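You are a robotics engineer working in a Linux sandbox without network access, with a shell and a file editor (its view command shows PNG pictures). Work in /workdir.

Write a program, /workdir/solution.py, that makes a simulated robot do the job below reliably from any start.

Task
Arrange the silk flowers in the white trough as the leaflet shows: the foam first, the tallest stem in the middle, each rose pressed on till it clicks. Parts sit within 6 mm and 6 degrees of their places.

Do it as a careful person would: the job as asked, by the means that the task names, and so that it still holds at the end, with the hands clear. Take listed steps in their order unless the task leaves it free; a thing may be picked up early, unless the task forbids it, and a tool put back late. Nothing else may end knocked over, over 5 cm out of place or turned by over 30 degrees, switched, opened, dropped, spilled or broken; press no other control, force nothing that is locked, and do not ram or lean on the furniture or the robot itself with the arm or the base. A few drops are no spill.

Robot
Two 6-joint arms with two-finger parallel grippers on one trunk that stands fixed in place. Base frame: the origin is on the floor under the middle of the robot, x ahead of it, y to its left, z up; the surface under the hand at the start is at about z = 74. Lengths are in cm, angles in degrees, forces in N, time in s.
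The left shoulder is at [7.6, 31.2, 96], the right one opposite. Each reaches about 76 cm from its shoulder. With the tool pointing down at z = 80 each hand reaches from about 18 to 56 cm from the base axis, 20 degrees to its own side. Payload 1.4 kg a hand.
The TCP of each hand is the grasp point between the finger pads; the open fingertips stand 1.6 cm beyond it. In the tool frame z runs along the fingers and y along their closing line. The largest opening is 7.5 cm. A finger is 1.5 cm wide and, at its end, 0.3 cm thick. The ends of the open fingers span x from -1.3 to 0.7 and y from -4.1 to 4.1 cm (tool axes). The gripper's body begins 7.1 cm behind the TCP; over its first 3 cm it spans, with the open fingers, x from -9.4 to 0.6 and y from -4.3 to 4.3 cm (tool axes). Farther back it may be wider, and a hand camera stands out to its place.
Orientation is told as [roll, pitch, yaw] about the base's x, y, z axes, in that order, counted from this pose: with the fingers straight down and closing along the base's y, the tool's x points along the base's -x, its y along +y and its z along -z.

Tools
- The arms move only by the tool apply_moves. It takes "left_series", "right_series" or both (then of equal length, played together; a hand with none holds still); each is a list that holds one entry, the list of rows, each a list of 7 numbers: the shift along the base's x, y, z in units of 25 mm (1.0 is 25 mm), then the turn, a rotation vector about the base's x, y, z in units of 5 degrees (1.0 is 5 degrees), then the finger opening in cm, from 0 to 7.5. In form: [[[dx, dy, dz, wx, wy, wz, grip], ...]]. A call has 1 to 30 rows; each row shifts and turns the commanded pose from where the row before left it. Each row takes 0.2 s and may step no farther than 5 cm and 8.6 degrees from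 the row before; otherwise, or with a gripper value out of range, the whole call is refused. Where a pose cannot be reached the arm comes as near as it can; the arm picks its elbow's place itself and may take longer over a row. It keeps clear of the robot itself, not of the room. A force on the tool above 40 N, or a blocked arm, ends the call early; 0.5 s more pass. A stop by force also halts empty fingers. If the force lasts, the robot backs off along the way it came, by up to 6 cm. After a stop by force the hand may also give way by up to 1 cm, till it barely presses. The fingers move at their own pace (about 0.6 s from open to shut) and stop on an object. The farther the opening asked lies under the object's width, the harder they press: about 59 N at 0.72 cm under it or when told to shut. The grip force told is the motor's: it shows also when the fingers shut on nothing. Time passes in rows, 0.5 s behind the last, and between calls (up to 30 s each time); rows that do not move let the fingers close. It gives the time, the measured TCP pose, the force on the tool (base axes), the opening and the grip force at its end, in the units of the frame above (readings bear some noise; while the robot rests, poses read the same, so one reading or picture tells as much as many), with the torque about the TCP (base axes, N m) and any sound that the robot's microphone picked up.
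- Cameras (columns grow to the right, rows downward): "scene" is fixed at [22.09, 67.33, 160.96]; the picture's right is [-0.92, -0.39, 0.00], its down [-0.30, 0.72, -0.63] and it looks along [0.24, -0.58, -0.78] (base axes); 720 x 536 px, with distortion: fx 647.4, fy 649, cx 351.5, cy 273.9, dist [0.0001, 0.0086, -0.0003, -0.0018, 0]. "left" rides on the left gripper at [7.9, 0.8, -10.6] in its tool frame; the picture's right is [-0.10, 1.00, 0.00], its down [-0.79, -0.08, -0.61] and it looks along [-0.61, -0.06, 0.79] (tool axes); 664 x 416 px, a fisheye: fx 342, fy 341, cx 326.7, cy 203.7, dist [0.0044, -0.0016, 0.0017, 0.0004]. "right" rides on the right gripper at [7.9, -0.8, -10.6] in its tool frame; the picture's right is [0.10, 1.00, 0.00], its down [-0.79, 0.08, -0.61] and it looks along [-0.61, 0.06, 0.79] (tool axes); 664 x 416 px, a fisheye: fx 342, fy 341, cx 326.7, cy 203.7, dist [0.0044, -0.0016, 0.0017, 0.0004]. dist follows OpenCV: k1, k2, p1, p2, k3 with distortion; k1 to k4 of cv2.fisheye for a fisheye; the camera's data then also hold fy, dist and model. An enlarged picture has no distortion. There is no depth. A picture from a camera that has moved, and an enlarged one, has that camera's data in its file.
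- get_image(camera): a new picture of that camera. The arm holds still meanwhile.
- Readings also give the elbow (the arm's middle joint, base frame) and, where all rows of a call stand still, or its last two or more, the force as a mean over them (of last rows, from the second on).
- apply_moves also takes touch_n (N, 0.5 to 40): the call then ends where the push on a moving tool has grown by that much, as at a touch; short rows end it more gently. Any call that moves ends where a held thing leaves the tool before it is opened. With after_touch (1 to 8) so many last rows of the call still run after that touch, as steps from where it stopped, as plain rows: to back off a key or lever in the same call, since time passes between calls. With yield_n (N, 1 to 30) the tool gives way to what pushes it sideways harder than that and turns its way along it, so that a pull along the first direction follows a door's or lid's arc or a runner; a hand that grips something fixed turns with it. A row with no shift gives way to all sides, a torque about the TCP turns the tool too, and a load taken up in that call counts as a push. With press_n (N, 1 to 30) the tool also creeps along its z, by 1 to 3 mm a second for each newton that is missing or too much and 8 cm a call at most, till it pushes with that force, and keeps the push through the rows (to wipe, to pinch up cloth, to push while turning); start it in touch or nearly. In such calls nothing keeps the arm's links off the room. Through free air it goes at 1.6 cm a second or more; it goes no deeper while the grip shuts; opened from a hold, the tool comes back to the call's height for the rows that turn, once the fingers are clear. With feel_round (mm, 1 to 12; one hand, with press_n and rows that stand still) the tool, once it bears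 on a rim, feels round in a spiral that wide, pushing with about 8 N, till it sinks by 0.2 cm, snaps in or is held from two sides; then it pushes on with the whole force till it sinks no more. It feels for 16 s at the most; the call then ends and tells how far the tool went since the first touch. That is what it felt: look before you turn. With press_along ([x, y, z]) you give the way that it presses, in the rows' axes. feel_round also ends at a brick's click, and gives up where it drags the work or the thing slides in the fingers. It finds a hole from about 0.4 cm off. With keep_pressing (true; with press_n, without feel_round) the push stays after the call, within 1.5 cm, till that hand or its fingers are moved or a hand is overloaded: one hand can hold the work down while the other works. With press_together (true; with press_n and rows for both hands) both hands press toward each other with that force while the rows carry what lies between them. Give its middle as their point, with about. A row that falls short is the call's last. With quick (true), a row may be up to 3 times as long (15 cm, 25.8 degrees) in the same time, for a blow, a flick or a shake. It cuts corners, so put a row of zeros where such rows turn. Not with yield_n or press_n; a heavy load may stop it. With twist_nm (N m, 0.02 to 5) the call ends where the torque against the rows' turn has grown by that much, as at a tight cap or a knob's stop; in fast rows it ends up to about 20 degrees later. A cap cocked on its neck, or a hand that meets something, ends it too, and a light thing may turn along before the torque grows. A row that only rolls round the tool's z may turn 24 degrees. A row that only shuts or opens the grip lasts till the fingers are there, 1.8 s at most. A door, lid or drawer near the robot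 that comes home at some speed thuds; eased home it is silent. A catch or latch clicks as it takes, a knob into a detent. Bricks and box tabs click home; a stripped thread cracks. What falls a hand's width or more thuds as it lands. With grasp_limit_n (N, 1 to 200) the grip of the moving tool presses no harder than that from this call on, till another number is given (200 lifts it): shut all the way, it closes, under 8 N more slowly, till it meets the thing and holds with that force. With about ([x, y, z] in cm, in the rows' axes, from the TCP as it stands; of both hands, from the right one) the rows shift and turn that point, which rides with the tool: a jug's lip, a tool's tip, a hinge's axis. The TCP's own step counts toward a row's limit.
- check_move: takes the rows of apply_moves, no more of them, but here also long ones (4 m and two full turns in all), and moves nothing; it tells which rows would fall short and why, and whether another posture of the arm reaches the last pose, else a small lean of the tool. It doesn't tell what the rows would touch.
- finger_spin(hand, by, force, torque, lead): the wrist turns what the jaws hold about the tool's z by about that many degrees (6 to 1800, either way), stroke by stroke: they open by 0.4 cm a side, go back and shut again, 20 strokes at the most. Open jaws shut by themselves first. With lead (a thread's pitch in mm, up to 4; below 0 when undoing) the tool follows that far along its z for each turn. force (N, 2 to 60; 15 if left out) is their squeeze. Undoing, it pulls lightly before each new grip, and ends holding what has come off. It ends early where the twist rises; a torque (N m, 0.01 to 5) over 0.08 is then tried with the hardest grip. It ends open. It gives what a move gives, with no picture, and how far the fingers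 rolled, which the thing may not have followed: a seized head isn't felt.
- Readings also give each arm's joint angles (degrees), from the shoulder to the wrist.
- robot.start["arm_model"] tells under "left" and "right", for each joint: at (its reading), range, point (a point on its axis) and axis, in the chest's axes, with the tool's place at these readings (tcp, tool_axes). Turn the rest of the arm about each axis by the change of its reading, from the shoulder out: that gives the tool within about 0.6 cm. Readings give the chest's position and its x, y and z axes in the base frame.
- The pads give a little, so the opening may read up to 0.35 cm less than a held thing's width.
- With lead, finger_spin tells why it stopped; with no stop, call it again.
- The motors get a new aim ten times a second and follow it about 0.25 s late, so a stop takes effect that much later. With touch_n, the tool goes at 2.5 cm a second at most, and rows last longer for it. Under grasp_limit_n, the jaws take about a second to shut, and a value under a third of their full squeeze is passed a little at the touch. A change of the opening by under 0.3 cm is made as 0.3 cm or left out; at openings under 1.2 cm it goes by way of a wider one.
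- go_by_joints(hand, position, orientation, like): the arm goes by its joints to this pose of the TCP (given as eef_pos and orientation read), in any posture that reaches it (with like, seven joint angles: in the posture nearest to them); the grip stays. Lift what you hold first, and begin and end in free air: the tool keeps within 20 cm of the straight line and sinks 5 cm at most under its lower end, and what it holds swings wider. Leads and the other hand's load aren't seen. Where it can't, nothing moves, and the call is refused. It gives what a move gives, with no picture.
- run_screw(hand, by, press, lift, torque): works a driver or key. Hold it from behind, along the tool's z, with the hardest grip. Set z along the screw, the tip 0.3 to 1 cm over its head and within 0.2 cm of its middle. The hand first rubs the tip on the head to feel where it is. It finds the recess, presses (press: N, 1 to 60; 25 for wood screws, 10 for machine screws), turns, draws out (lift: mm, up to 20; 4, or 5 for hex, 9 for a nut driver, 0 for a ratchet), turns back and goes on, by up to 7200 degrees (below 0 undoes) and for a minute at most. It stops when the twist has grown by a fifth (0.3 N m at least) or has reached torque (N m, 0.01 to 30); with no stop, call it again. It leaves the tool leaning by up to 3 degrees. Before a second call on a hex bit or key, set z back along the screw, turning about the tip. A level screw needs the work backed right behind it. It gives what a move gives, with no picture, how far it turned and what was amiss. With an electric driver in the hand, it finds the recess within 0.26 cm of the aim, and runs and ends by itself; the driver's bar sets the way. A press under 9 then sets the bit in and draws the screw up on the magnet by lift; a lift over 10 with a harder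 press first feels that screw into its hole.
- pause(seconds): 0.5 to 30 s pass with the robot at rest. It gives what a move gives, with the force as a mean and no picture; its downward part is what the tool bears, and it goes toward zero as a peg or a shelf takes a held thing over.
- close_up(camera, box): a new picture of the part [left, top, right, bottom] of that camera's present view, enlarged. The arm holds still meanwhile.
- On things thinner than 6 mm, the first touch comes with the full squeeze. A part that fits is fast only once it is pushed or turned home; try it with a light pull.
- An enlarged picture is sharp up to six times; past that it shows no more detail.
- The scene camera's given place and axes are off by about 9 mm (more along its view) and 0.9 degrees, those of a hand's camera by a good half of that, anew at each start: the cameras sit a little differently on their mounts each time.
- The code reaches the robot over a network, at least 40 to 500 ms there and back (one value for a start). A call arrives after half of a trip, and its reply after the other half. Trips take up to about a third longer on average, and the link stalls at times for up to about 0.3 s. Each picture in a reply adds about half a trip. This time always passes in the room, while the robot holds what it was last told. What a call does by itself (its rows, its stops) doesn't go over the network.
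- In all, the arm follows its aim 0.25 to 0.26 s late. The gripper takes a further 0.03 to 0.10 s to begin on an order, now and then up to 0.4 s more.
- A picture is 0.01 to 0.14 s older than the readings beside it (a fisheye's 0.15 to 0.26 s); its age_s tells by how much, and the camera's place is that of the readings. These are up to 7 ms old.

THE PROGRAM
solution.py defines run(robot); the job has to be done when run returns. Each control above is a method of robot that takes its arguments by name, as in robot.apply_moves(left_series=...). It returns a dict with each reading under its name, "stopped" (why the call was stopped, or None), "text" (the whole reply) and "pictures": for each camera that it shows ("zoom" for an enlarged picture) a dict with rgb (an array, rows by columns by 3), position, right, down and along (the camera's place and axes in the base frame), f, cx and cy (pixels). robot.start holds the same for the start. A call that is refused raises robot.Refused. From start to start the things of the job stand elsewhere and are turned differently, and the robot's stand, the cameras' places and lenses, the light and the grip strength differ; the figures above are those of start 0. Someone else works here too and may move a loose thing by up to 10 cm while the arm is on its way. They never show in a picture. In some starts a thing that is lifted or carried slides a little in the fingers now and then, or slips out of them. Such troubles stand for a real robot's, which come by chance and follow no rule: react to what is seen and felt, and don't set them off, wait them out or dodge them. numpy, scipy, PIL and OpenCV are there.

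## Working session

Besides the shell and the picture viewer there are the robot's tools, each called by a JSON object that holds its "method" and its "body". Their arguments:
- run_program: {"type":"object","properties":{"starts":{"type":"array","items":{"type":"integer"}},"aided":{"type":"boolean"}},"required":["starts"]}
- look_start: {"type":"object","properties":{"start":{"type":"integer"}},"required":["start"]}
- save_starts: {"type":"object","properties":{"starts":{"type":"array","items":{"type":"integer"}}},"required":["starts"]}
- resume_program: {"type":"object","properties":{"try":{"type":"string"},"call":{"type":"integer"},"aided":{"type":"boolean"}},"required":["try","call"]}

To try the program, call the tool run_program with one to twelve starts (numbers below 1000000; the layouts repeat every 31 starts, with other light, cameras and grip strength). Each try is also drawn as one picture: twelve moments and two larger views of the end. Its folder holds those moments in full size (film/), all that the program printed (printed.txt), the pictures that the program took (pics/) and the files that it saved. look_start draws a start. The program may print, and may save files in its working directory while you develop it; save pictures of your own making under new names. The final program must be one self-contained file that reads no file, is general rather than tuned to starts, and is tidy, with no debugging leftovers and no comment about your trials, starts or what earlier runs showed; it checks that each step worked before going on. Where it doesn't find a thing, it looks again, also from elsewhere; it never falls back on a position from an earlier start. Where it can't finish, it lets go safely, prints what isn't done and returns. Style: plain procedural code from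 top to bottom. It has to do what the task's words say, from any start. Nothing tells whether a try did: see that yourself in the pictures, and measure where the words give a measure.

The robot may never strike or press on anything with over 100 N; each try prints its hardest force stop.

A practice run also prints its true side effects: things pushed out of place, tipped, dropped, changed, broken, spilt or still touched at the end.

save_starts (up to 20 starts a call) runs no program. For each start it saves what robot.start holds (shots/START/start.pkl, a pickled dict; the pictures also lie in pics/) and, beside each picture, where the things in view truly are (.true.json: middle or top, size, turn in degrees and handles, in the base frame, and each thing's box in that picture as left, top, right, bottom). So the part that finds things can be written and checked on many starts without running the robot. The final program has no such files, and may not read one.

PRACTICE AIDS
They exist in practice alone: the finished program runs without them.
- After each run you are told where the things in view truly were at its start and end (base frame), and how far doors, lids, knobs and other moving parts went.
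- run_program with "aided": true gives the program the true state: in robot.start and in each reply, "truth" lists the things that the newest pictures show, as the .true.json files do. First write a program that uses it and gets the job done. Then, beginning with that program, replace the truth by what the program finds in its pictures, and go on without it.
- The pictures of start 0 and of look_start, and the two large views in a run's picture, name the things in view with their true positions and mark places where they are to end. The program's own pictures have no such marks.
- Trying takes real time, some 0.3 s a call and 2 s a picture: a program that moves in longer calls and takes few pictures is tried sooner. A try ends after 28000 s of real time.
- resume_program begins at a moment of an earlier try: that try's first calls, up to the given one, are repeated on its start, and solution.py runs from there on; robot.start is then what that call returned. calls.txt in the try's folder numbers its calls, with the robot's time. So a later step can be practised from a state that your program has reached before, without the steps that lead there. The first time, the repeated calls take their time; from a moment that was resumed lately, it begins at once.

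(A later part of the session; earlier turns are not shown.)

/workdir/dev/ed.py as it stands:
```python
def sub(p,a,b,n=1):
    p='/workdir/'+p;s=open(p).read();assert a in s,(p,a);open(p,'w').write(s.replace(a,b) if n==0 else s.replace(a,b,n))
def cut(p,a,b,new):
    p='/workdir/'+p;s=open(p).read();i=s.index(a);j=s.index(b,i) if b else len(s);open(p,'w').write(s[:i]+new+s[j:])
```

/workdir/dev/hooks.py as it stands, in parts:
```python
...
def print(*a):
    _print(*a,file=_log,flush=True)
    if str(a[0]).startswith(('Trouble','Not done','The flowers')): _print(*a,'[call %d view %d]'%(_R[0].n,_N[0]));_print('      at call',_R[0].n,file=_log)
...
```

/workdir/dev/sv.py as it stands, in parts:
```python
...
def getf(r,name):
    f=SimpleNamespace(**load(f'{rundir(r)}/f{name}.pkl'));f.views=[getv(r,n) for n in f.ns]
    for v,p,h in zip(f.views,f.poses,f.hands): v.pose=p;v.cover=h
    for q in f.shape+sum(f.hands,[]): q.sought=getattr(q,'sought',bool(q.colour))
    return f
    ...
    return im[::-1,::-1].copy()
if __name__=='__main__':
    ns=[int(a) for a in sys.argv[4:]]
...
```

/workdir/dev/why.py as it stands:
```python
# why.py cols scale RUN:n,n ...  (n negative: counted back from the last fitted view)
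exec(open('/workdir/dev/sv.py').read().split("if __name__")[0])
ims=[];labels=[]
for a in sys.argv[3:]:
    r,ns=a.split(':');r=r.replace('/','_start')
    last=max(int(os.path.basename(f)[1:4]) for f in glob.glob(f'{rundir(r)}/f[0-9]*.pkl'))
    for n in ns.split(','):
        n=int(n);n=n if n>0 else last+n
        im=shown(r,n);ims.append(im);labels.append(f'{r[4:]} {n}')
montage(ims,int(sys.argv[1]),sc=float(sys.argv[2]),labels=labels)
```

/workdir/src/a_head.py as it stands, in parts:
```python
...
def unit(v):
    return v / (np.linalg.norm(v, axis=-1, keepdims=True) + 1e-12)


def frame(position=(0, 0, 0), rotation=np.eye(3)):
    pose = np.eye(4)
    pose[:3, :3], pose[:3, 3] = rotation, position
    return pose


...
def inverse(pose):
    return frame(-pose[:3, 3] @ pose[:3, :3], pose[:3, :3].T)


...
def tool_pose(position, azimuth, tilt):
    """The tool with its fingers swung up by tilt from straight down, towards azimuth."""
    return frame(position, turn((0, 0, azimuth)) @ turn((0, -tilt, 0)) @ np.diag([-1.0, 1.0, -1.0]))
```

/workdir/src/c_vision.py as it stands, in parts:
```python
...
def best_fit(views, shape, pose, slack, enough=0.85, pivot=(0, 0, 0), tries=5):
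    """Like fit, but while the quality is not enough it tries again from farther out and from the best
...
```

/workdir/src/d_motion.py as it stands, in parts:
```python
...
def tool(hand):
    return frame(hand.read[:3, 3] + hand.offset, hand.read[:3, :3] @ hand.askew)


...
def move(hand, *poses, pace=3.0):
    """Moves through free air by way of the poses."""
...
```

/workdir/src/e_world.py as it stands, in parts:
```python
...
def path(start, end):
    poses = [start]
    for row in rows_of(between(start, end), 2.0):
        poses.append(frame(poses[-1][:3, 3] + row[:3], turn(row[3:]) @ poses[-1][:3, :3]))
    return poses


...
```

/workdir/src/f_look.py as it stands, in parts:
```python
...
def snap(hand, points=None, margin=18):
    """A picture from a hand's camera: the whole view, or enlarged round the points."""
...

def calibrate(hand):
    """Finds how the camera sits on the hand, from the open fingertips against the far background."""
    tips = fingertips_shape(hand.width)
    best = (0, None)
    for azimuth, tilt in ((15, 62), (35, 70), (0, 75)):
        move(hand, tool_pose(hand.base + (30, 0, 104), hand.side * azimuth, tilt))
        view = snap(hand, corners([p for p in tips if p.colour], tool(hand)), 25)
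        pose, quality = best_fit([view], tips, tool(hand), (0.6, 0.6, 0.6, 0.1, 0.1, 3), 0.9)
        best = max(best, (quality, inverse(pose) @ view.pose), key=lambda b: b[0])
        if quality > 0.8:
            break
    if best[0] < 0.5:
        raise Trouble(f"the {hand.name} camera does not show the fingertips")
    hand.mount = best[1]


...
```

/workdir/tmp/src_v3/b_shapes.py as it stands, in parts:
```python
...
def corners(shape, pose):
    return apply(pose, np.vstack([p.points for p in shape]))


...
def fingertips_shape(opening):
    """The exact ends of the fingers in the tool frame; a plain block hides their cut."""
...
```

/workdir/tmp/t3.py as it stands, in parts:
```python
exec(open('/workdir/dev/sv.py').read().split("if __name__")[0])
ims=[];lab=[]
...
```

View /workdir/tmp/a.png

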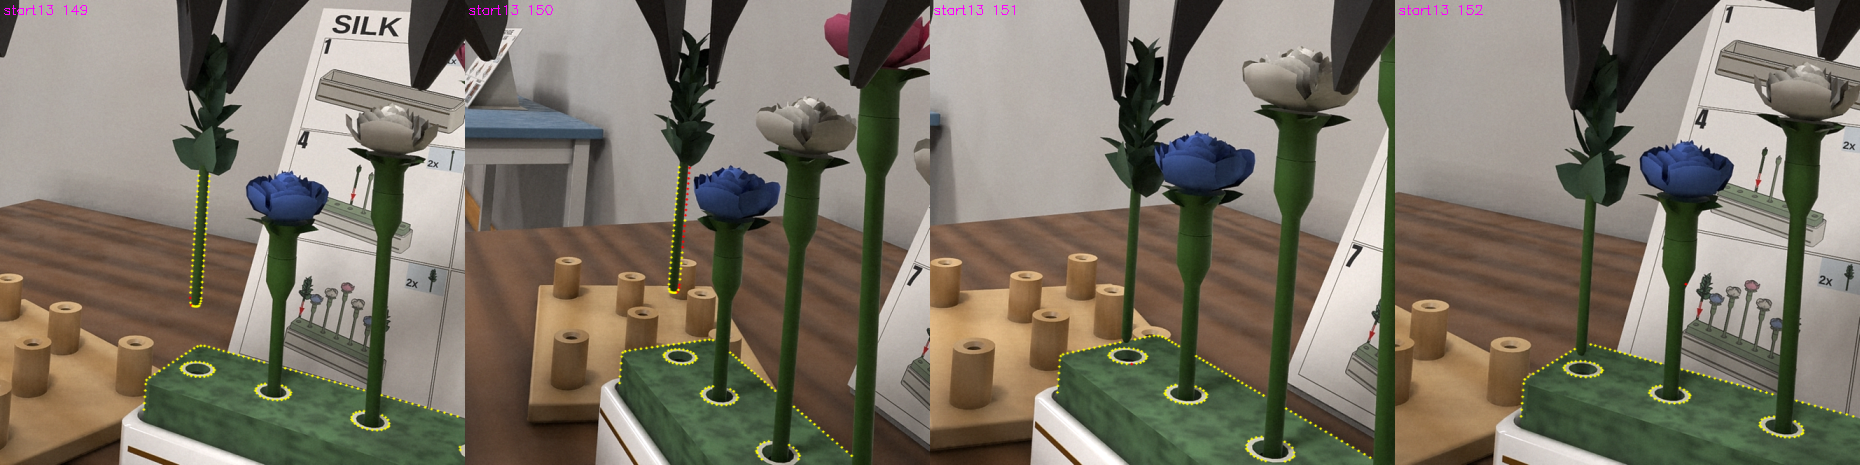

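{"method": "run_program", "body": {"starts": [12,15,16,17,18]}}

```text
start 12: the program ran to its end; ended at 1306 s after 1132 calls; force stops 0; side effects: none; picture: runs/039_start12/film.png
truly, at the start (base frame, cm): white trough middle [49.7, 4.1, 76.9], turned -90.0 degrees; foam block middle [36.7, 5.4, 77.3], turned -86.0 degrees; short stem middle [51.7, 44.1, 80.7], turned -122.0 degrees; medium stem middle [57.7, 44.7, 82.5], turned -122.0 degrees; tall stem middle [50.0, 31.7, 84.3], turned -122.0 degrees; medium stem middle [54.0, 38.1, 82.5], turned -122.0 degrees; short stem middle [47.6, 37.7, 80.7], turned -122.0 degrees; leaf sprig middle [49.6, 49.9, 81.8], turned -122.0 degrees; leaf sprig middle [41.6, 37.3, 81.8], turned -122.0 degrees; blue silk rose middle [50.5, -34.0, 77.4], turned -98.0 degrees; white silk rose middle [57.5, -38.5, 77.4], turned -98.0 degrees; pink silk rose middle [51.4, -27.1, 77.4], turned -98.0 degrees; white silk rose middle [59.3, -24.6, 77.4], turned -98.0 degrees; blue silk rose middle [58.4, -31.5, 77.4], turned -98.0 degrees; stem stand middle [50.1, 40.6, 76.1], turned -122.0 degrees; flower head stand middle [54.4, -31.0, 75.1], turned -98.0 degrees
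truly, at the end (base frame, cm): white trough middle [49.7, 4.1, 76.9], turned -90.0 degrees; foam block middle [49.7, 4.2, 78.0], turned -90.0 degrees; short stem middle [49.8, 13.3, 83.1], turned 163.0 degrees; medium stem middle [49.7, 8.8, 84.9], turned -158.0 degrees; tall stem middle [49.7, 4.2, 86.7], turned -154.0 degrees; medium stem middle [49.8, -0.4, 84.9], turned -135.0 degrees; short stem middle [49.6, -4.9, 83.1], turned 174.0 degrees; leaf sprig middle [49.8, 17.3, 84.2], turned -92.0 degrees; leaf sprig middle [49.8, -9.0, 84.1], turned 165.0 degrees; blue silk rose middle [49.4, -4.7, 89.6], turned -41.0 degrees; white silk rose middle [49.7, 8.8, 93.2], turned -94.0 degrees; pink silk rose middle [49.7, 4.2, 96.8], turned -65.0 degrees; white silk rose middle [49.8, -0.4, 93.2], turned -56.0 degrees; blue silk rose middle [50.0, 13.1, 89.6], turned -43.0 degrees; stem stand middle [50.1, 40.6, 76.1], turned -122.0 degrees; flower head stand middle [54.1, -30.9, 75.1], turned -97.0 degrees
Trouble: the pink rose does not go on its pin. [call 821 view 143]
The flowers are arranged. [call 1132 view 197]

start 15: the program ran to its end; ended at 1361 s after 1123 calls; force stops 0; side effects: none; picture: runs/039_start15/film.png
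truly, at the start (base frame, cm): white trough middle [49.7, 4.1, 76.9], turned -90.0 degrees; foam block middle [36.6, 6.0, 77.3], turned -89.0 degrees; short stem middle [53.4, 41.7, 80.7], turned -103.0 degrees; medium stem middle [58.9, 44.3, 82.5], turned -103.0 degrees; tall stem middle [56.1, 29.5, 84.3], turned -103.0 degrees; medium stem middle [57.7, 36.9, 82.5], turned -103.0 degrees; short stem middle [51.8, 34.4, 80.7], turned -103.0 degrees; leaf sprig middle [49.5, 46.5, 81.8], turned -103.0 degrees; leaf sprig middle [46.3, 31.9, 81.8], turned -103.0 degrees; blue silk rose middle [44.9, -33.1, 77.4], turned -118.0 degrees; white silk rose middle [49.9, -39.7, 77.4], turned -118.0 degrees; pink silk rose middle [48.2, -26.9, 77.4], turned -118.0 degrees; white silk rose middle [56.5, -27.3, 77.4], turned -118.0 degrees; blue silk rose middle [53.2, -33.5, 77.4], turned -118.0 degrees; flower head stand middle [49.7, -31.6, 75.1], turned -118.0 degrees; stem stand middle [53.1, 37.9, 76.1], turned -103.0 degrees
truly, at the end (base frame, cm): white trough middle [49.7, 4.1, 76.9], turned -90.0 degrees; foam block middle [49.8, 4.2, 78.0], turned -90.0 degrees; short stem middle [49.9, 13.3, 83.1], turned -155.0 degrees; medium stem middle [50.0, 8.9, 84.9], turned -136.0 degrees; tall stem middle [49.7, 4.2, 86.7], turned -135.0 degrees; medium stem middle [49.8, -0.4, 84.9], turned -89.0 degrees; short stem middle [49.7, -5.1, 83.1], turned -27.0 degrees; leaf sprig middle [49.7, 17.2, 84.2], turned -68.0 degrees; leaf sprig middle [49.8, -9.0, 84.1], turned -162.0 degrees; blue silk rose middle [49.4, -5.4, 89.6], turned -54.0 degrees; white silk rose middle [50.3, 9.2, 93.2], turned -99.0 degrees; pink silk rose middle [49.7, 4.2, 96.8], turned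 -79.0 degrees; white silk rose middle [49.8, -0.4, 93.2], turned -99.0 degrees; blue silk rose middle [50.1, 13.1, 89.6], turned -49.0 degrees; flower head stand middle [49.4, -31.5, 75.1], turned -118.0 degrees; stem stand middle [53.1, 37.9, 76.1], turned -103.0 degrees
Trouble: the left hand finds no place to look from. [call 596 view 96]
The flowers are arranged. [call 1123 view 185]

start 16: the program ran to its end; ended at 69 s after 63 calls; force stops 0; side effects: none; picture: runs/039_start16/film.png
truly, at the start (base frame, cm): white trough middle [49.7, 4.1, 76.9], turned -90.0 degrees; foam block middle [36.3, 2.2, 77.3], turned -88.0 degrees; short stem middle [51.9, 43.3, 80.7], turned -91.0 degrees; medium stem middle [56.7, 47.0, 82.5], turned -91.0 degrees; tall stem middle [56.9, 31.9, 84.3], turned -91.0 degrees; medium stem middle [57.0, 39.5, 82.5], turned -91.0 degrees; short stem middle [51.7, 35.8, 80.7], turned -91.0 degrees; leaf sprig middle [47.1, 47.3, 81.8], turned -91.0 degrees; leaf sprig middle [46.8, 32.3, 81.8], turned -91.0 degrees; blue silk rose middle [40.8, -32.0, 77.4], turned -120.0 degrees; white silk rose middle [45.5, -38.7, 77.4], turned -120.0 degrees; pink silk rose middle [44.3, -25.9, 77.4], turned -120.0 degrees; white silk rose middle [52.5, -26.6, 77.4], turned -120.0 degrees; blue silk rose middle [49.0, -32.7, 77.4], turned -120.0 degrees; flower head stand middle [45.5, -30.7, 75.1], turned -120.0 degrees; stem stand middle [52.3, 39.5, 76.1], turned -91.0 degrees
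truly, at the end (base frame, cm): white trough middle [49.7, 4.1, 76.9], turned -90.0 degrees; foam block middle [36.3, 2.2, 77.3], turned -88.0 degrees; short stem middle [51.9, 43.3, 80.7], turned -91.0 degrees; medium stem middle [56.7, 47.0, 82.5], turned -91.0 degrees; tall stem middle [56.9, 31.9, 84.3], turned -91.0 degrees; medium stem middle [57.0, 39.5, 82.5], turned -91.0 degrees; short stem middle [51.7, 35.8, 80.7], turned -91.0 degrees; leaf sprig middle [47.1, 47.3, 81.8], turned -91.0 degrees; leaf sprig middle [46.8, 32.3, 81.8], turned -91.0 degrees; blue silk rose middle [40.8, -32.0, 77.4], turned -120.0 degrees; white silk rose middle [45.5, -38.7, 77.4], turned -120.0 degrees; pink silk rose middle [44.3, -25.9, 77.4], turned -120.0 degrees; white silk rose middle [52.5, -26.6, 77.4], turned -120.0 degrees; blue silk rose middle [49.0, -32.7, 77.4], turned -120.0 degrees; flower head stand middle [45.5, -30.7, 75.1], turned -120.0 degrees; stem stand middle [52.3, 39.5, 76.1], turned -91.0 degrees
Trouble: the right camera does not show the fingertips. [call 14 view 6]
Trouble: the right camera does not show the fingertips. [call 29 view 11]
Trouble: the right camera does not show the fingertips. [call 44 view 16]
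Trouble: the right camera does not show the fingertips. [call 59 view 21]
Not done: first look, foam, tall stem, medium stem, medium stem, short stem, short stem, blue rose, blue rose, white rose, white rose, pink rose, leaf sprig, leaf sprig, last look. [call 63 view 21]

start 17: the program ran to its end; ended at 1242 s after 1038 calls; force stops 0; side effects: none; picture: runs/039_start17/film.png
truly, at the start (base frame, cm): white trough middle [49.7, 4.1, 76.9], turned -90.0 degrees; foam block middle [36.9, 7.4, 77.3], turned -86.0 degrees; short stem middle [49.7, 41.6, 80.7], turned -104.0 degrees; medium stem middle [55.2, 44.2, 82.5], turned -104.0 degrees; tall stem middle [52.1, 29.4, 84.3], turned -104.0 degrees; medium stem middle [53.9, 36.7, 82.5], turned -104.0 degrees; short stem middle [47.9, 34.3, 80.7], turned -104.0 degrees; leaf sprig middle [45.9, 46.5, 81.8], turned -103.0 degrees; leaf sprig middle [42.3, 32.0, 81.8], turned -103.0 degrees; blue silk rose middle [51.3, -31.0, 77.4], turned -111.0 degrees; white silk rose middle [57.1, -36.9, 77.4], turned -111.0 degrees; pink silk rose middle [53.8, -24.4, 77.4], turned -111.0 degrees; white silk rose middle [62.0, -23.8, 77.4], turned -111.0 degrees; blue silk rose middle [59.6, -30.3, 77.4], turned -111.0 degrees; stem stand middle [49.3, 37.9, 76.1], turned -104.0 degrees; flower head stand middle [55.8, -28.9, 75.1], turned -111.0 degrees
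truly, at the end (base frame, cm): white trough middle [49.7, 4.1, 76.9], turned -90.0 degrees; foam block middle [49.7, 4.0, 78.0], turned -90.0 degrees; short stem middle [49.8, 13.3, 83.1], turned 169.0 degrees; medium stem middle [49.7, 8.7, 84.9], turned -135.0 degrees; tall stem middle [49.6, 4.0, 86.7], turned -136.0 degrees; medium stem middle [49.8, -0.5, 84.9], turned -81.0 degrees; short stem middle [49.5, -5.1, 83.1], turned -28.0 degrees; leaf sprig middle [49.6, 17.2, 84.1], turned -74.0 degrees; leaf sprig middle [49.7, -9.1, 84.1], turned -162.0 degrees; blue silk rose middle [50.0, 13.6, 89.6], turned -52.0 degrees; white silk rose middle [49.7, 8.7, 93.2], turned -104.0 degrees; pink silk rose middle [49.6, 4.0, 96.8], turned -80.0 degrees; white silk rose middle [50.1, -0.4, 93.2], turned -70.0 degrees; blue silk rose middle [49.3, -4.8, 89.6], turned -32.0 degrees; stem stand middle [49.3, 37.9, 76.1], turned -104.0 degrees; flower head stand middle [55.5, -28.9, 75.1], turned -111.0 degrees
Trouble: the rose stand is not where it was. [call 667 view 116]
Trouble: the rose stand is not where it was. [call 682 view 119]
Trouble: the rose stand is not where it was. [call 697 view 122]
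The flowers are arranged. [call 1038 view 182]

start 18: the program ran to its end; ended at 85 s after 62 calls; force stops 0; side effects: none; picture: runs/039_start18/film.png
truly, at the start (base frame, cm): white trough middle [49.7, 4.1, 76.9], turned -90.0 degrees; foam block middle [36.7, 4.1, 77.3], turned -90.0 degrees; short stem middle [53.8, 41.1, 80.7], turned -102.0 degrees; medium stem middle [59.3, 43.8, 82.5], turned -102.0 degrees; tall stem middle [56.7, 29.0, 84.3], turned -102.0 degrees; medium stem middle [58.2, 36.4, 82.5], turned -102.0 degrees; short stem middle [52.3, 33.8, 80.7], turned -102.0 degrees; leaf sprig middle [49.9, 45.9, 81.8], turned -102.0 degrees; leaf sprig middle [46.8, 31.2, 81.8], turned -102.0 degrees; blue silk rose middle [45.3, -32.6, 77.4], turned -92.0 degrees; white silk rose middle [52.7, -36.3, 77.4], turned -92.0 degrees; pink silk rose middle [45.5, -25.6, 77.4], turned -92.0 degrees; white silk rose middle [53.1, -22.3, 77.4], turned -92.0 degrees; blue silk rose middle [52.9, -29.3, 77.4], turned -92.0 degrees; flower head stand middle [48.9, -29.2, 75.1], turned -92.0 degrees; stem stand middle [53.5, 37.3, 76.1], turned -102.0 degrees
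truly, at the end (base frame, cm): white trough middle [49.7, 4.1, 76.9], turned -90.0 degrees; foam block middle [36.7, 4.1, 77.3], turned -90.0 degrees; short stem middle [53.8, 41.1, 80.7], turned -102.0 degrees; medium stem middle [59.3, 43.8, 82.5], turned -102.0 degrees; tall stem middle [56.7, 29.0, 84.3], turned -102.0 degrees; medium stem middle [58.2, 36.4, 82.5], turned -102.0 degrees; short stem middle [52.3, 33.8, 80.7], turned -102.0 degrees; leaf sprig middle [49.9, 45.9, 81.8], turned -102.0 degrees; leaf sprig middle [46.8, 31.2, 81.8], turned -102.0 degrees; blue silk rose middle [45.3, -32.6, 77.4], turned -92.0 degrees; white silk rose middle [52.7, -36.3, 77.4], turned -92.0 degrees; pink silk rose middle [45.5, -25.6, 77.4], turned -92.0 degrees; white silk rose middle [53.1, -22.3, 77.4], turned -92.0 degrees; blue silk rose middle [52.9, -29.3, 77.4], turned -92.0 degrees; flower head stand middle [48.9, -29.2, 75.1], turned -92.0 degrees; stem stand middle [53.5, 37.3, 76.1], turned -102.0 degrees
Trouble: the left camera does not show the fingertips. [call 6 view 3]
Trouble: the right camera does not show the fingertips. [call 28 view 11]
Trouble: the right camera does not show the fingertips. [call 43 view 16]
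Trouble: the right camera does not show the fingertips. [call 58 view 21]
Not done: first look, foam, tall stem, medium stem, medium stem, short stem, short stem, blue rose, blue rose, white rose, white rose, pink rose, leaf sprig, leaf sprig, last look. [call 62 view 21]
```

```bash
cd /workdir; grep "fit" runs/039_start16/log.txt | head -6 | cut -c1-130;  grep "fit" runs/039_start18/log.txt | head -9 | cut -c1-130; python3 dev/why.py 4 0.7 039/16:1,4,5,6 039/18:1,2,3,9
```

```text
   fit [1] 4 dark q 0.99 [ 35.71  29.7  103.34] moved [ 0.74 -0.15  0.23] [0.  0.  0.5] 0.0s
   fit [2] 27 wood q 0.35 [51.44 38.35 74.25] moved [-1.35  1.44  0.25] [-2.7  2.8 -3.9] 0.2s
   fit [2] 27 wood q 0.94 [51.96 40.21 73.77] moved [-0.56 -0.05  0.46] [-2.   1.5  1.6] 0.1s
   fit [3] 27 wood q 0.91 [52.49 39.09 74.02] moved [-0.09 -0.1   0.02] [-0.2  0.   0.1] 0.1s
   fit [4] 4 dark q 0.35 [ 35.57 -29.24 104.09] moved [ 0.05  0.52 -0.34] [ 0.  -0.   0.4] 0.1s
   fit [5] 4 dark q 0.33 [ 35.78 -30.2  103.96] moved [-0.02 -0.18 -0.2 ] [-0.  -0.  -0.4] 0.1s
   fit [1] 4 dark q 0.35 [ 35.71  30.41 103.38] moved [0.44 0.14 0.25] [-0.  -0.   0.3] 0.1s
   fit [2] 4 dark q 0.35 [ 36.12  29.98 103.45] moved [0.44 0.14 0.25] [-0.  -0.   0.3] 0.2s
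   fit [3] 4 dark q 0.35 [ 36.38  29.99 103.65] moved [0.38 0.1  0.37] [-0.  -0.   0.2] 0.1s
   fit [4] 4 dark q 0.36 [ 35.85  30.08 103.49] moved [0.43 0.13 0.3 ] [-0. -0.  0.] 0.1s
   fit [5] 4 dark q 0.58 [ 34.87  30.08 103.02] moved [ 1.02  0.64 -0.57] [-0.  -0.   1.3] 0.1s
   fit [6] 4 dark q 0.59 [ 35.32  30.66 103.29] moved [ 1.    0.67 -0.46] [-0.  -0.   1.8] 0.1s
   fit [7] 27 wood q 0.88 [54.25 36.61 74.72] moved [0.39 4.25 0.72] [ 2.  -2.  -6.5] 0.1s
   fit [8] 27 wood q 0.95 [53.52 37.   74.02] moved [0.47 0.08 0.02] [-0.6 -2.  -1.1] 0.0s
   fit [9] 4 dark q 0.30 [ 35.76 -29.95 103.37] moved [0.34 0.04 0.16] [-0.  -0.   0.3] 0.1s
```

View /workdir/tmp/a.png

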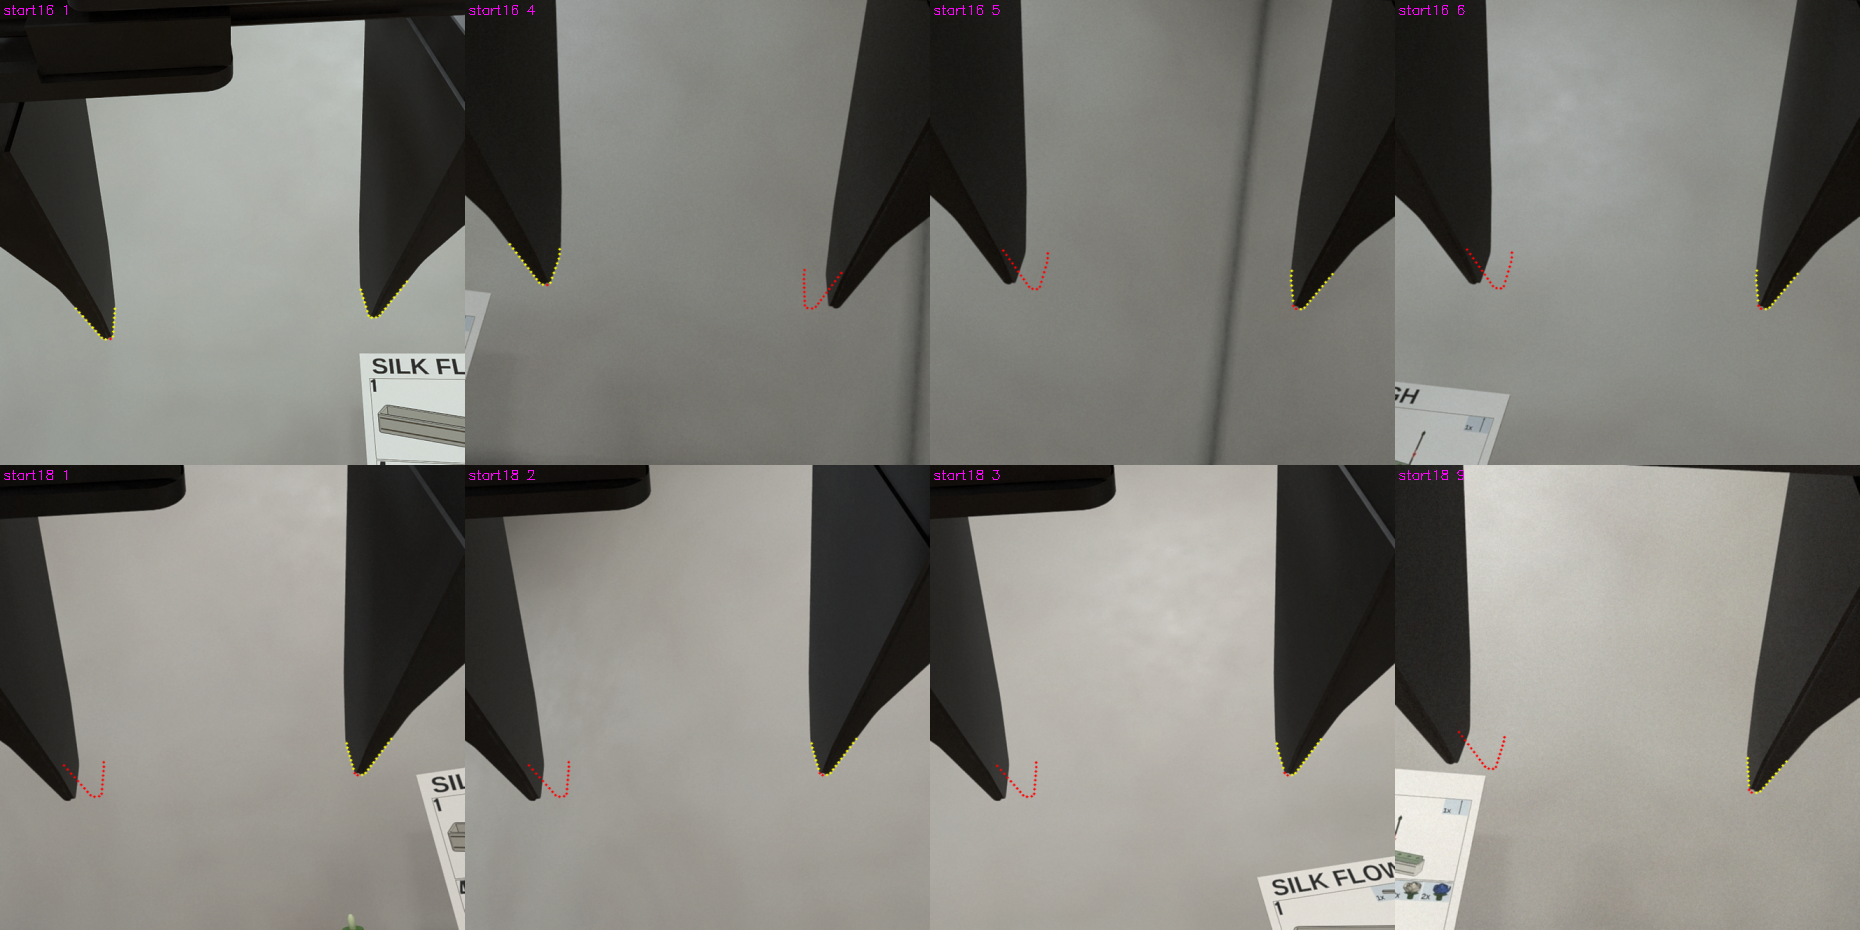

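```bash
cd /workdir; python3 - <<'E'
exec(open('/workdir/dev/ed.py').read())
cut('src/f_look.py',"def calibrate","    if best[0] < 0.5:",'''def calibrate(hand):
    """Finds how the camera sits on the hand, from the open fingertips against the far background."""
    tips = fingertips_shape(hand.width)
    best = (0, None)
    for azimuth, tilt in ((15, 62), (35, 70), (0, 75)):
        move(hand, tool_pose(hand.base + (30, 0, 104), hand.side * azimuth, tilt))
        view = snap(hand, corners([p for p in tips if p.colour], tool(hand)), 35)
        for nearer in (0, 1, -1, 2, -2):
            guess = frame(nearer * unit(view.pose[:3, 3] - tool(hand)[:3, 3])) @ tool(hand)
            pose, quality = best_fit([view], tips, guess, (1, 1, 1, 0.1, 0.1, 3), 0.9)
            best = max(best, (quality, inverse(pose) @ view.pose), key=lambda b: b[0])
        if best[0] > 0.8:
            break
''')
sub('src/f_look.py',"    if best[0] < 0.5:","    if best[0] < 0.7:")
exec(open('/workdir/dev/sv.py').read().split("if __name__")[0])
for r in sorted(glob.glob('/workdir/runs/03[2189]_*')):
    r=os.path.basename(r);seen=set()
    for f in sorted(glob.glob(f'/workdir/runs/{r}/f00*_0.pkl')):
        F=getf(r,os.path.basename(f)[1:-4]);v=F.views[0]
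        if F.shape[0].colour!='dark' or v.hand in seen: continue
        seen.add(v.hand);res=[]
        for nearer in (0, 1, -1, 2, -2):
            guess = frame(nearer * unit(v.pose[:3, 3] - F.guess[:3, 3])) @ F.guess
            res.append(best_fit([v], F.shape, guess, (1, 1, 1, 0.1, 0.1, 3), 0.9))
        p,q=max(res,key=lambda r:r[1]);d=(p[:3,3]-F.guess[:3,3])@v.pose[:3,:3]
        print(r[4:],v.hand[0],'%.2f'%F.q,np.round([x[1] for x in res],2),d,end=' | ')
    print()
E
```

```text
start0 l 0.98 [0.98 0.97 0.98 0.97 0.37] [-0.03  0.52  0.11] | start0 r 1.00 [1.   1.   1.   0.43 1.  ] [-0.5  -0.07  0.43] | 
start1 l 0.73 [1.   0.99 0.59 0.99 0.35] [-0.3   0.43 -0.34] | start1 r 1.00 [1.   1.   1.   1.   0.35] [-0.04 -0.17 -0.2 ] | 
start2 l 1.00 [1.   1.   1.   1.   0.35] [ 0.35  0.39 -0.43] | start2 r 0.98 [0.96 0.96 0.96 0.95 0.35] [ 0.04 -0.05 -0.39] | 
start3 l 0.81 [0.77 0.78 0.77 0.52 0.3 ] [-0.06  0.35 -0.12] | start3 r 0.89 [0.84 0.84 0.83 0.5  0.36] [-0.08 -0.39  0.05] | 
start6 l 1.00 [0.99 0.99 1.   0.99 0.34] [-0.31  0.23 -0.5 ] | start6 r 0.97 [0.99 0.98 0.99 0.96 0.35] [ 0.09 -0.39 -0.42] | 
start7 l 0.79 [0.75 0.78 0.31 0.61 0.3 ] [ 0.2   0.41 -0.3 ] | start7 r 0.92 [0.89 0.52 0.89 0.41 0.89] [-0.39 -0.13  1.1 ] | 
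start3 l 0.78 [0.77 0.78 0.77 0.78 0.31] [-0.06  0.35 -0.12] | start3 r 0.88 [0.88 0.88 0.88 0.5  0.36] [-0.08 -0.4   0.05] | 
start7 l 0.74 [0.75 0.77 0.31 0.52 0.29] [ 0.2   0.41 -0.3 ] | start7 r 0.62 [0.91 0.52 0.91 0.4  0.91] [-0.39 -0.13  1.1 ] | 
start8 l 1.00 [1.   1.   1.   0.42 1.  ] [ 0.17 -0.02  0.48] | start8 r 1.00 [1.   1.   0.6  1.   0.34] [ 0.72  0.06 -0.57] | 
start9 l 0.97 [0.97 0.96 0.35 0.96 0.35] [-0.32 -0.12 -0.92] | start9 r 0.95 [0.96 0.95 0.96 0.43 0.97] [0.32 0.16 0.53] | 
start11 l 1.00 [1.   1.   1.   1.   0.37] [-0.33  0.01 -0.3 ] | start11 r 0.93 [0.93 0.92 0.93 0.91 0.35] [ 0.33 -0.13 -0.51] | 
start12 l 0.93 [0.93 0.93 0.93 0.91 0.34] [-0.15  0.8   0.11] | start12 r 0.99 [0.99 0.99 0.99 0.64 0.35] [-0.54 -0.    0.21] | 
start13 l 0.91 [0.91 0.91 0.91 0.9  0.38] [-0.21 -0.85 -0.7 ] | start13 r 0.97 [0.97 0.97 0.97 0.96 0.35] [ 0.39  0.06 -0.05] | 
start14 l 1.00 [1.   1.   0.36 1.   0.34] [ 0.07  0.5  -0.51] | start14 r 0.88 [0.88 0.87 0.88 0.86 0.35] [-0.5  -0.28 -0.28] | 
start12 l 0.93 [0.93 0.92 0.93 0.91 0.35] [-0.15  0.8   0.11] | start12 r 0.99 [0.99 0.98 0.99 0.64 0.36] [-0.54 -0.    0.21] | 
start15 l 1.00 [1.   1.   1.   1.   0.35] [ 0.14  0.17 -0.53] | start15 r 1.00 [1.   1.   1.   1.   0.37] [-0.46  0.1  -0.3 ] | 
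start16 l 0.99 [0.99 0.99 0.99 0.99 0.37] [-0.23 -0.71 -0.26] | start16 r 0.35 [1.   1.   0.34 1.   0.35] [ 0.16  0.33 -1.39] | 
start17 l 1.00 [1.   1.   1.   0.65 0.35] [0.2  0.09 0.16] | start17 r 0.99 [0.99 0.99 0.99 1.   0.35] [-0.18  0.26 -0.39] | 
start18 l 0.35 [1.   1.   0.34 1.   0.35] [ 0.44 -0.36 -1.38] | start18 r 0.30 [0.34 0.93 0.35 0.93 0.35] [ 0.56 -0.02 -1.93] | 
```

```bash
cd /workdir; echo 12;  grep -B70 -m1 "Trouble" runs/039_start12/log.txt | grep -v "^   " | cut -c1-170; echo 15; grep -B12 -A3 -m1 "Trouble" runs/039_start15/log.txt | cut -c1-200; grep "straighten\|in foam" runs/039_start15/log.txt | tail -32 | cut -c1-100; echo 17; grep -B6 "Trouble" runs/039_start17/log.txt | cut -c1-130; python3 dev/why.py 3 0.8 039/17:116,119,122
```

```text
12
in foam medium stem [-4.67  0.05  3.06] lean [-0.   0.3] yaw 58.3 q 0.93
in foam medium stem [-4.65  0.03  2.94] lean [ 0.3 -0.1] yaw 58.3 q 0.97
== checkpoint 11 call 738 t 862.7
== step set_rose ['right', 'pink rose', 'tall stem', 'foam']
shut 884.3 [ 51.62 -27.17  78.05] [-0.2, -45.8, 3.4] F [-0.4, 0.14, 0.61] w 3.62 50.4 off [ 0.25 -0.21 -0.39] ask [-0.2  0.7  0. ]  
az 51.41968712495193
rose off [ 1.18 -0.92  4.07] lean [1.4 1.3] yaw 51.3 gap [ 0.08  0.1  -0.1 ] [-0.08  0.04  0.06]
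rose off [-0.03  0.33  0.01] lean [-0.4  2.2] yaw 51.2 gap [ 0.12 -0.13  1.36] [-1.39  0.01 -0.92]
rose off [0.14 0.42 0.5 ] lean [-0.3  1.8] yaw 51.2 gap [-0.02 -0.41  2.03] [-1.2  -0.17 -1.51]
rose off [ 0.1  -0.67  3.44] lean [-0.4  1.6] yaw 51.1 gap [ 1.28  1.67 -0.78] [ 0.15 -0.09  0.  ]
rose off [-0.28  0.37 -0.02] lean [-0.8  1.9] yaw 51.0 gap [ 0.01 -0.19  1.3 ] [-0.07 -0.31 -1.17]
rose off [-0.79 -1.28  2.53] lean [-0.4  1.3] yaw 51.1 gap [1.03 1.28 0.42] [-0.06 -0.32 -0.92]
rose off [1.29 1.7  1.68] lean [-0.2  1.6] yaw 51.2 gap [-0.38 -0.51 -0.02] [0.1  0.07 0.21]
rose off [-0.04  0.3  -0.05] lean [-0.7  1.7] yaw 51.2 gap [-0.31 -0.63  1.5 ] [-0.35 -0.22 -1.1 ]
Trouble: the pink rose does not go on its pin.
15
   look left [-68.  28.  34.] cost 3.0 0
   fit [94] 34 foam q 0.92 [49.16  4.53 74.68] moved [ 0.18 -0.41  0.01] [-0.5  0.  -0.5] 0.1s
   anchor left foam [ 1.   -0.55  1.06] 1.3
   look left [-33.  28.  47.] cost 6.2 0
   fit [95] 34 foam q 0.97 [50.41  4.8  75.38] moved [-0.09  0.83  0.71] [ 0.8 -0.3  0.4] 0.2s
   anchor left foam [ 1.   -0.51  0.49] 1.8
   fit [94, 95] 6 stem q 0.93 [49.52 13.86 77.6 ] moved [ 0.   -0.12  0.01] [-3.4  0.4  0. ] 0.1s
in foam short stem [-9.19  0.01  2.93] lean [ 0.2 -0. ] yaw 68.9 q 0.93
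   look left [-57.  28.  38.] cost 7.0 0
   fit [96] 34 foam q 0.99 [49.6   4.72 74.45] moved [-0.04  0.   -0.22] [-2.2 -0.1  0.2] 0.1s
   anchor left foam [ 1.02 -0.3   1.05] 1.1
   ! short 596 check_move ["left hand : row 2, 3 (row 2: 's body; short by 1.8 cm and 4.0 degrees; no clear posture from here; it does with the tool turned by"]
Trouble: the left hand finds no place to look from.
      at call 596
   look left [-35.  47.  37.] cost 0.5 0
   fit [97] 34 foam q 0.94 [49.55  4.82 74.63] moved [-0.16 -0.06 -0.04] [0.5 0.1 0.1] 0.1s
in foam short stem [-9.2   0.1   2.95] lean [2.7 1.1] yaw 68.8 q 0.91
straighten right blue rose 0.37942593396223234
in foam short stem [-9.3   0.05  2.93] lean [1.9 3. ] yaw 68.9 q 0.89
in foam short stem [-9.19  0.01  2.93] lean [ 0.2 -0. ] yaw 68.9 q 0.93
in foam short stem [-9.12  0.05  2.94] lean [ 0.6 -0.2] yaw 68.9 q 0.88
in foam medium stem [4.63 0.04 2.91] lean [ 1.3 -1.7] yaw 104.4 q 0.99
in foam medium stem [4.68 0.08 2.92] lean [ 0.3 -0.6] yaw 104.4 q 0.99
in foam medium stem [4.64 0.06 2.94] lean [2.  0.2] yaw 104.4 q 0.99
straighten right white rose 1.3782757288849636
in foam medium stem [4.64 0.08 2.96] lean [1.9 0.1] yaw 104.4 q 0.98
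in foam medium stem [4.63 0.06 2.92] lean [ 0.  -0.2] yaw 104.4 q 1.00
in foam medium stem [4.63 0.04 2.93] lean [ 0.3 -0. ] yaw 104.4 q 0.97
in foam medium stem [-4.66  0.03  2.91] lean [1.8 0.3] yaw 63.6 q 0.99
in foam medium stem [-4.57 -0.03  2.94] lean [ 0.2 -0.3] yaw 63.6 q 0.97
in foam medium stem [-4.57 -0.03  2.95] lean [ 0.3 -0.4] yaw 63.6 q 0.96
in foam tall stem [ 0.07 -0.03  2.93] lean [-0.4 -0.4] yaw 59.4 q 0.91
in foam tall stem [ 0.07 -0.04  2.92] lean [ 0.1 -0.1] yaw 59.4 q 1.00
in foam leaf sprig [13.15  0.1   2.4 ] lean [ 0.7 -0.3] yaw 34.3 q 0.87
in foam leaf sprig [-13.05  -0.1    3.07] lean [ 0.4 -0.7] yaw 144.3 q 0.87
in foam tall stem [0.01 0.   2.93] lean [-1.5 -1.5] yaw 59.4 q 0.94
in foam medium stem [4.56 0.05 2.89] lean [1.8 1.7] yaw 104.3 q 0.97
in foam medium stem [-4.62  0.01  2.92] lean [-1.3 -1.1] yaw 63.6 q 0.98
in foam short stem [9.19 0.02 2.87] lean [1.6 1.4] yaw 107.0 q 0.95
in foam short stem [-9.22  0.01  2.96] lean [-1.1  1.7] yaw 68.9 q 0.99
straighten right white rose 1.4459367053247785
in foam medium stem [4.56 0.07 2.93] lean [1.9 1.7] yaw 104.3 q 0.94
in foam medium stem [ 4.64 -0.04  2.99] lean [0.1 0.1] yaw 104.4 q 0.98
in foam medium stem [ 4.65 -0.01  2.92] lean [ 0.3 -0.3] yaw 104.4 q 0.97
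straighten right pink rose 1.2254416880765577
in foam tall stem [ 0.07 -0.06  2.94] lean [-1.7 -2.1] yaw 59.4 q 1.00
in foam tall stem [-0.01 -0.    2.93] lean [-0.2 -0.3] yaw 59.4 q 0.99
in foam tall stem [-0.04 -0.03  2.93] lean [ 0.3 -0. ] yaw 59.4 q 0.99
17
== step set_rose ['right', 'white rose', 'medium stem', 'foam']
   look right [ 1. 50. 37.] cost 0.0 0
   fit [115] 12 wood q 0.98 [ 55.92 -29.15  73.99] moved [ 0.24  0.03 -0.01] [0.  0.1 0. ] 0.0s
   anchor right rose stand [-0.07 -0.2  -0.42] 0.0
   fit [116] 12 wood q 0.67 [ 55.82 -29.05  74.16] moved [ 0.16 -0.1   0.16] [0.1 0.1 0.1] 0.1s
   fit [116] 12 wood q 0.67 [ 55.82 -29.05  74.16] moved [ 0.12 -0.32  0.34] [-0.5 -0.2  1.6] 0.3s
Trouble: the rose stand is not where it was.
--
   anchor left foam [-0.66 -1.46 -2.18] 2.3
   look right [ 7. 54. 37.] cost 0.0 0
   fit [118] 12 wood q 0.98 [ 55.87 -28.87  73.81] moved [-0.02 -0.11 -0.19] [-0.1 -0.4  0.3] 0.0s
   anchor right rose stand [-0.04  0.05 -0.01] 0.0
   fit [119] 12 wood q 0.66 [ 55.79 -28.97  74.15] moved [ 0.11 -0.15  0.15] [0.1 0.  0. ] 0.1s
   fit [119] 12 wood q 0.66 [ 55.8  -28.96  74.14] moved [ 0.32 -0.79  0.52] [-0.6 -1.4 -0.8] 0.3s
Trouble: the rose stand is not where it was.
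--
   anchor left foam [-0.61 -1.4  -2.07] 2.2
   look right [ 6. 57. 37.] cost 0.0 0
   fit [121] 12 wood q 0.98 [ 56.02 -28.97  73.95] moved [ 0.02  0.06 -0.05] [-0.2  0.1 -0. ] 0.0s
   anchor right rose stand [ 0.07 -0.03  0.1 ] 0.0
   fit [122] 12 wood q 0.64 [ 55.8  -29.04  74.17] moved [ 0.16 -0.12  0.17] [ 0.  -0.  -0.1] 0.1s
   fit [122] 12 wood q 0.64 [ 55.8  -29.04  74.18] moved [ 0.2  -0.23  0.44] [-0.9 -0.5  0.2] 0.3s
Trouble: the rose stand is not where it was.
```

View /workdir/tmp/a.png

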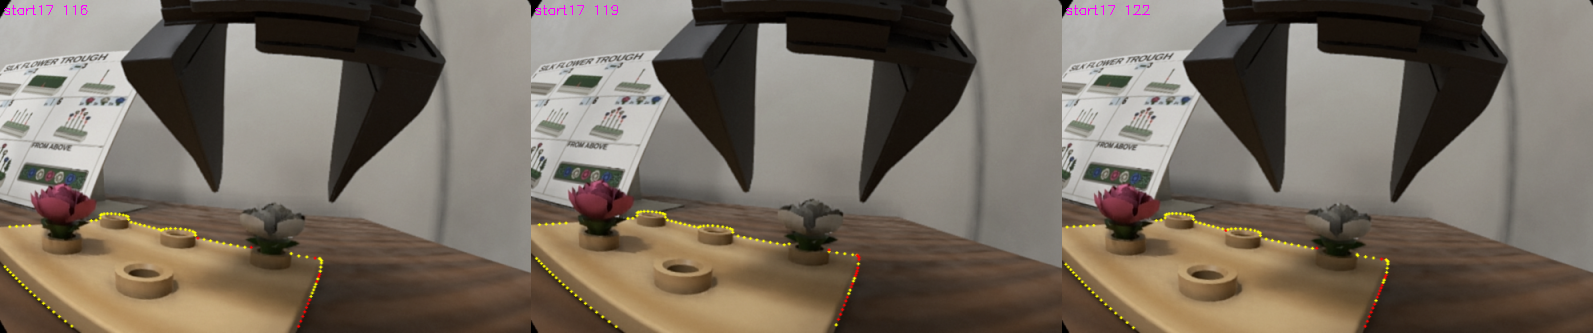

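```bash
cd /workdir; grep -B70 -m1 "Trouble" runs/039_start12/log.txt | grep -A16 "^az" | cut -c1-150; python3 dev/why.py 4 0.7 039/12:128,129,130,131;  grep "^lower\|^stem off" runs/039_start15/log.txt | tail -9 | cut -c1-120
```

```text
az 51.41968712495193
   look left [-14.  12.  33.] cost 0.0 0
   fit [127] 40 foam q 0.85 [50.49  4.8  74.57] moved [-0.88  0.37 -0.1 ] [1.7 0.2 0.9] 0.1s
   anchor left foam [-0.5  -0.1  -3.39] 2.5
   fit [128] 59 stem q 0.84 [49.75  3.91 77.64] moved [-0.23 -0.22  0.01] [-0. -2.  0.] 0.3s
   fit [128] 3 green q 1.00 [51.81  3.27 98.58] moved [-0.38 -0.05  0.02] [-0.2  0.1  0. ] 0.0s
   fit [129] 59 stem q 1.00 [48.94  4.22 77.92] moved [-1.09 -0.37  0.27] [-0.2 -0.  -0. ] 0.0s
   fit [129] 3 green q 1.00 [51.65  3.21 98.74] moved [-0.15  0.1   0.16] [-0.   0.1  0. ] 0.0s
rose off [ 1.18 -0.92  4.07] lean [1.4 1.3] yaw 51.3 gap [ 0.08  0.1  -0.1 ] [-0.08  0.04  0.06]
   fit [130] 59 stem q 0.99 [50.29  3.87 77.47] moved [ 0.26  0.03 -0.15] [ 0.  -0.7  0. ] 0.0s
   fit [130] 3 green q 0.99 [50.63  4.29 95.99] moved [ 0.24 -0.   -0.14] [-0.   0.1 -0. ] 0.0s
   fit [131] 59 stem q 0.90 [50.13  3.95 77.58] moved [ 0.07  0.01 -0.04] [-0.1  0.  -0. ] 0.2s
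   fit [131] 3 green q 1.00 [49.13  4.43 93.71] moved [-0.77  1.2  -2.33] [-0.  0.  0.] 0.2s
rose off [-0.03  0.33  0.01] lean [-0.4  2.2] yaw 51.2 gap [ 0.12 -0.13  1.36] [-1.39  0.01 -0.92]
   fit [132] 59 stem q 0.96 [50.16  3.85 77.74] moved [ 0.15 -0.06  0.12] [ 0.1 -0.2  0. ] 0.0s
   fit [132] 3 green q 1.00 [50.66  4.1  97.15] moved [-0.02 -0.14  1.34] [ 0.1  0.2 -0. ] 0.1s
   fit [133] 59 stem q 0.93 [49.41  4.15 77.82] moved [-0.65 -0.2   0.17] [-0. -0. -0.] 0.0s
lower -0.11 0.00 1035.1 [50.08  4.76 97.54] [0.7, -49.0, 44.3] F [-0.1, 0.5, -0.7] w 3.7 55.8 off [ 0.5  -0.03 -1.61] as
stem off [ 0.24 -0.19  2.75] [-2.21 -0.62  0.  ]
stem off [-0.17 -0.26  0.68] [ 0.84 -0.52  0.  ]
stem off [0.17 0.06 0.61] [-0.04  0.44  0.  ]
lower -0.01 0.26 1162.3 [49.93 -9.07 91.74] [-4.8, -47.9, -52.5] F [-0.2, 0.5, -0.3] w 1.74 56.3 off [ 0.26 -0.06 -0.17]
stem off [2.24 1.02 2.84] [ 2.16  3.19 -0.  ]
stem off [-2.12 -1.11  1.46] [ 2.38 -3.82  0.  ]
stem off [-0.05 -0.06  0.77] [-0.76  0.29  0.  ]
lower -0.11 0.34 1239.2 [49.61 17.89 91.62] [-2.8, -39.5, 55.3] F [-0.2, -0.1, 1.0] w 1.86 55.7 off [0.34 0.91 0.58] ask
```

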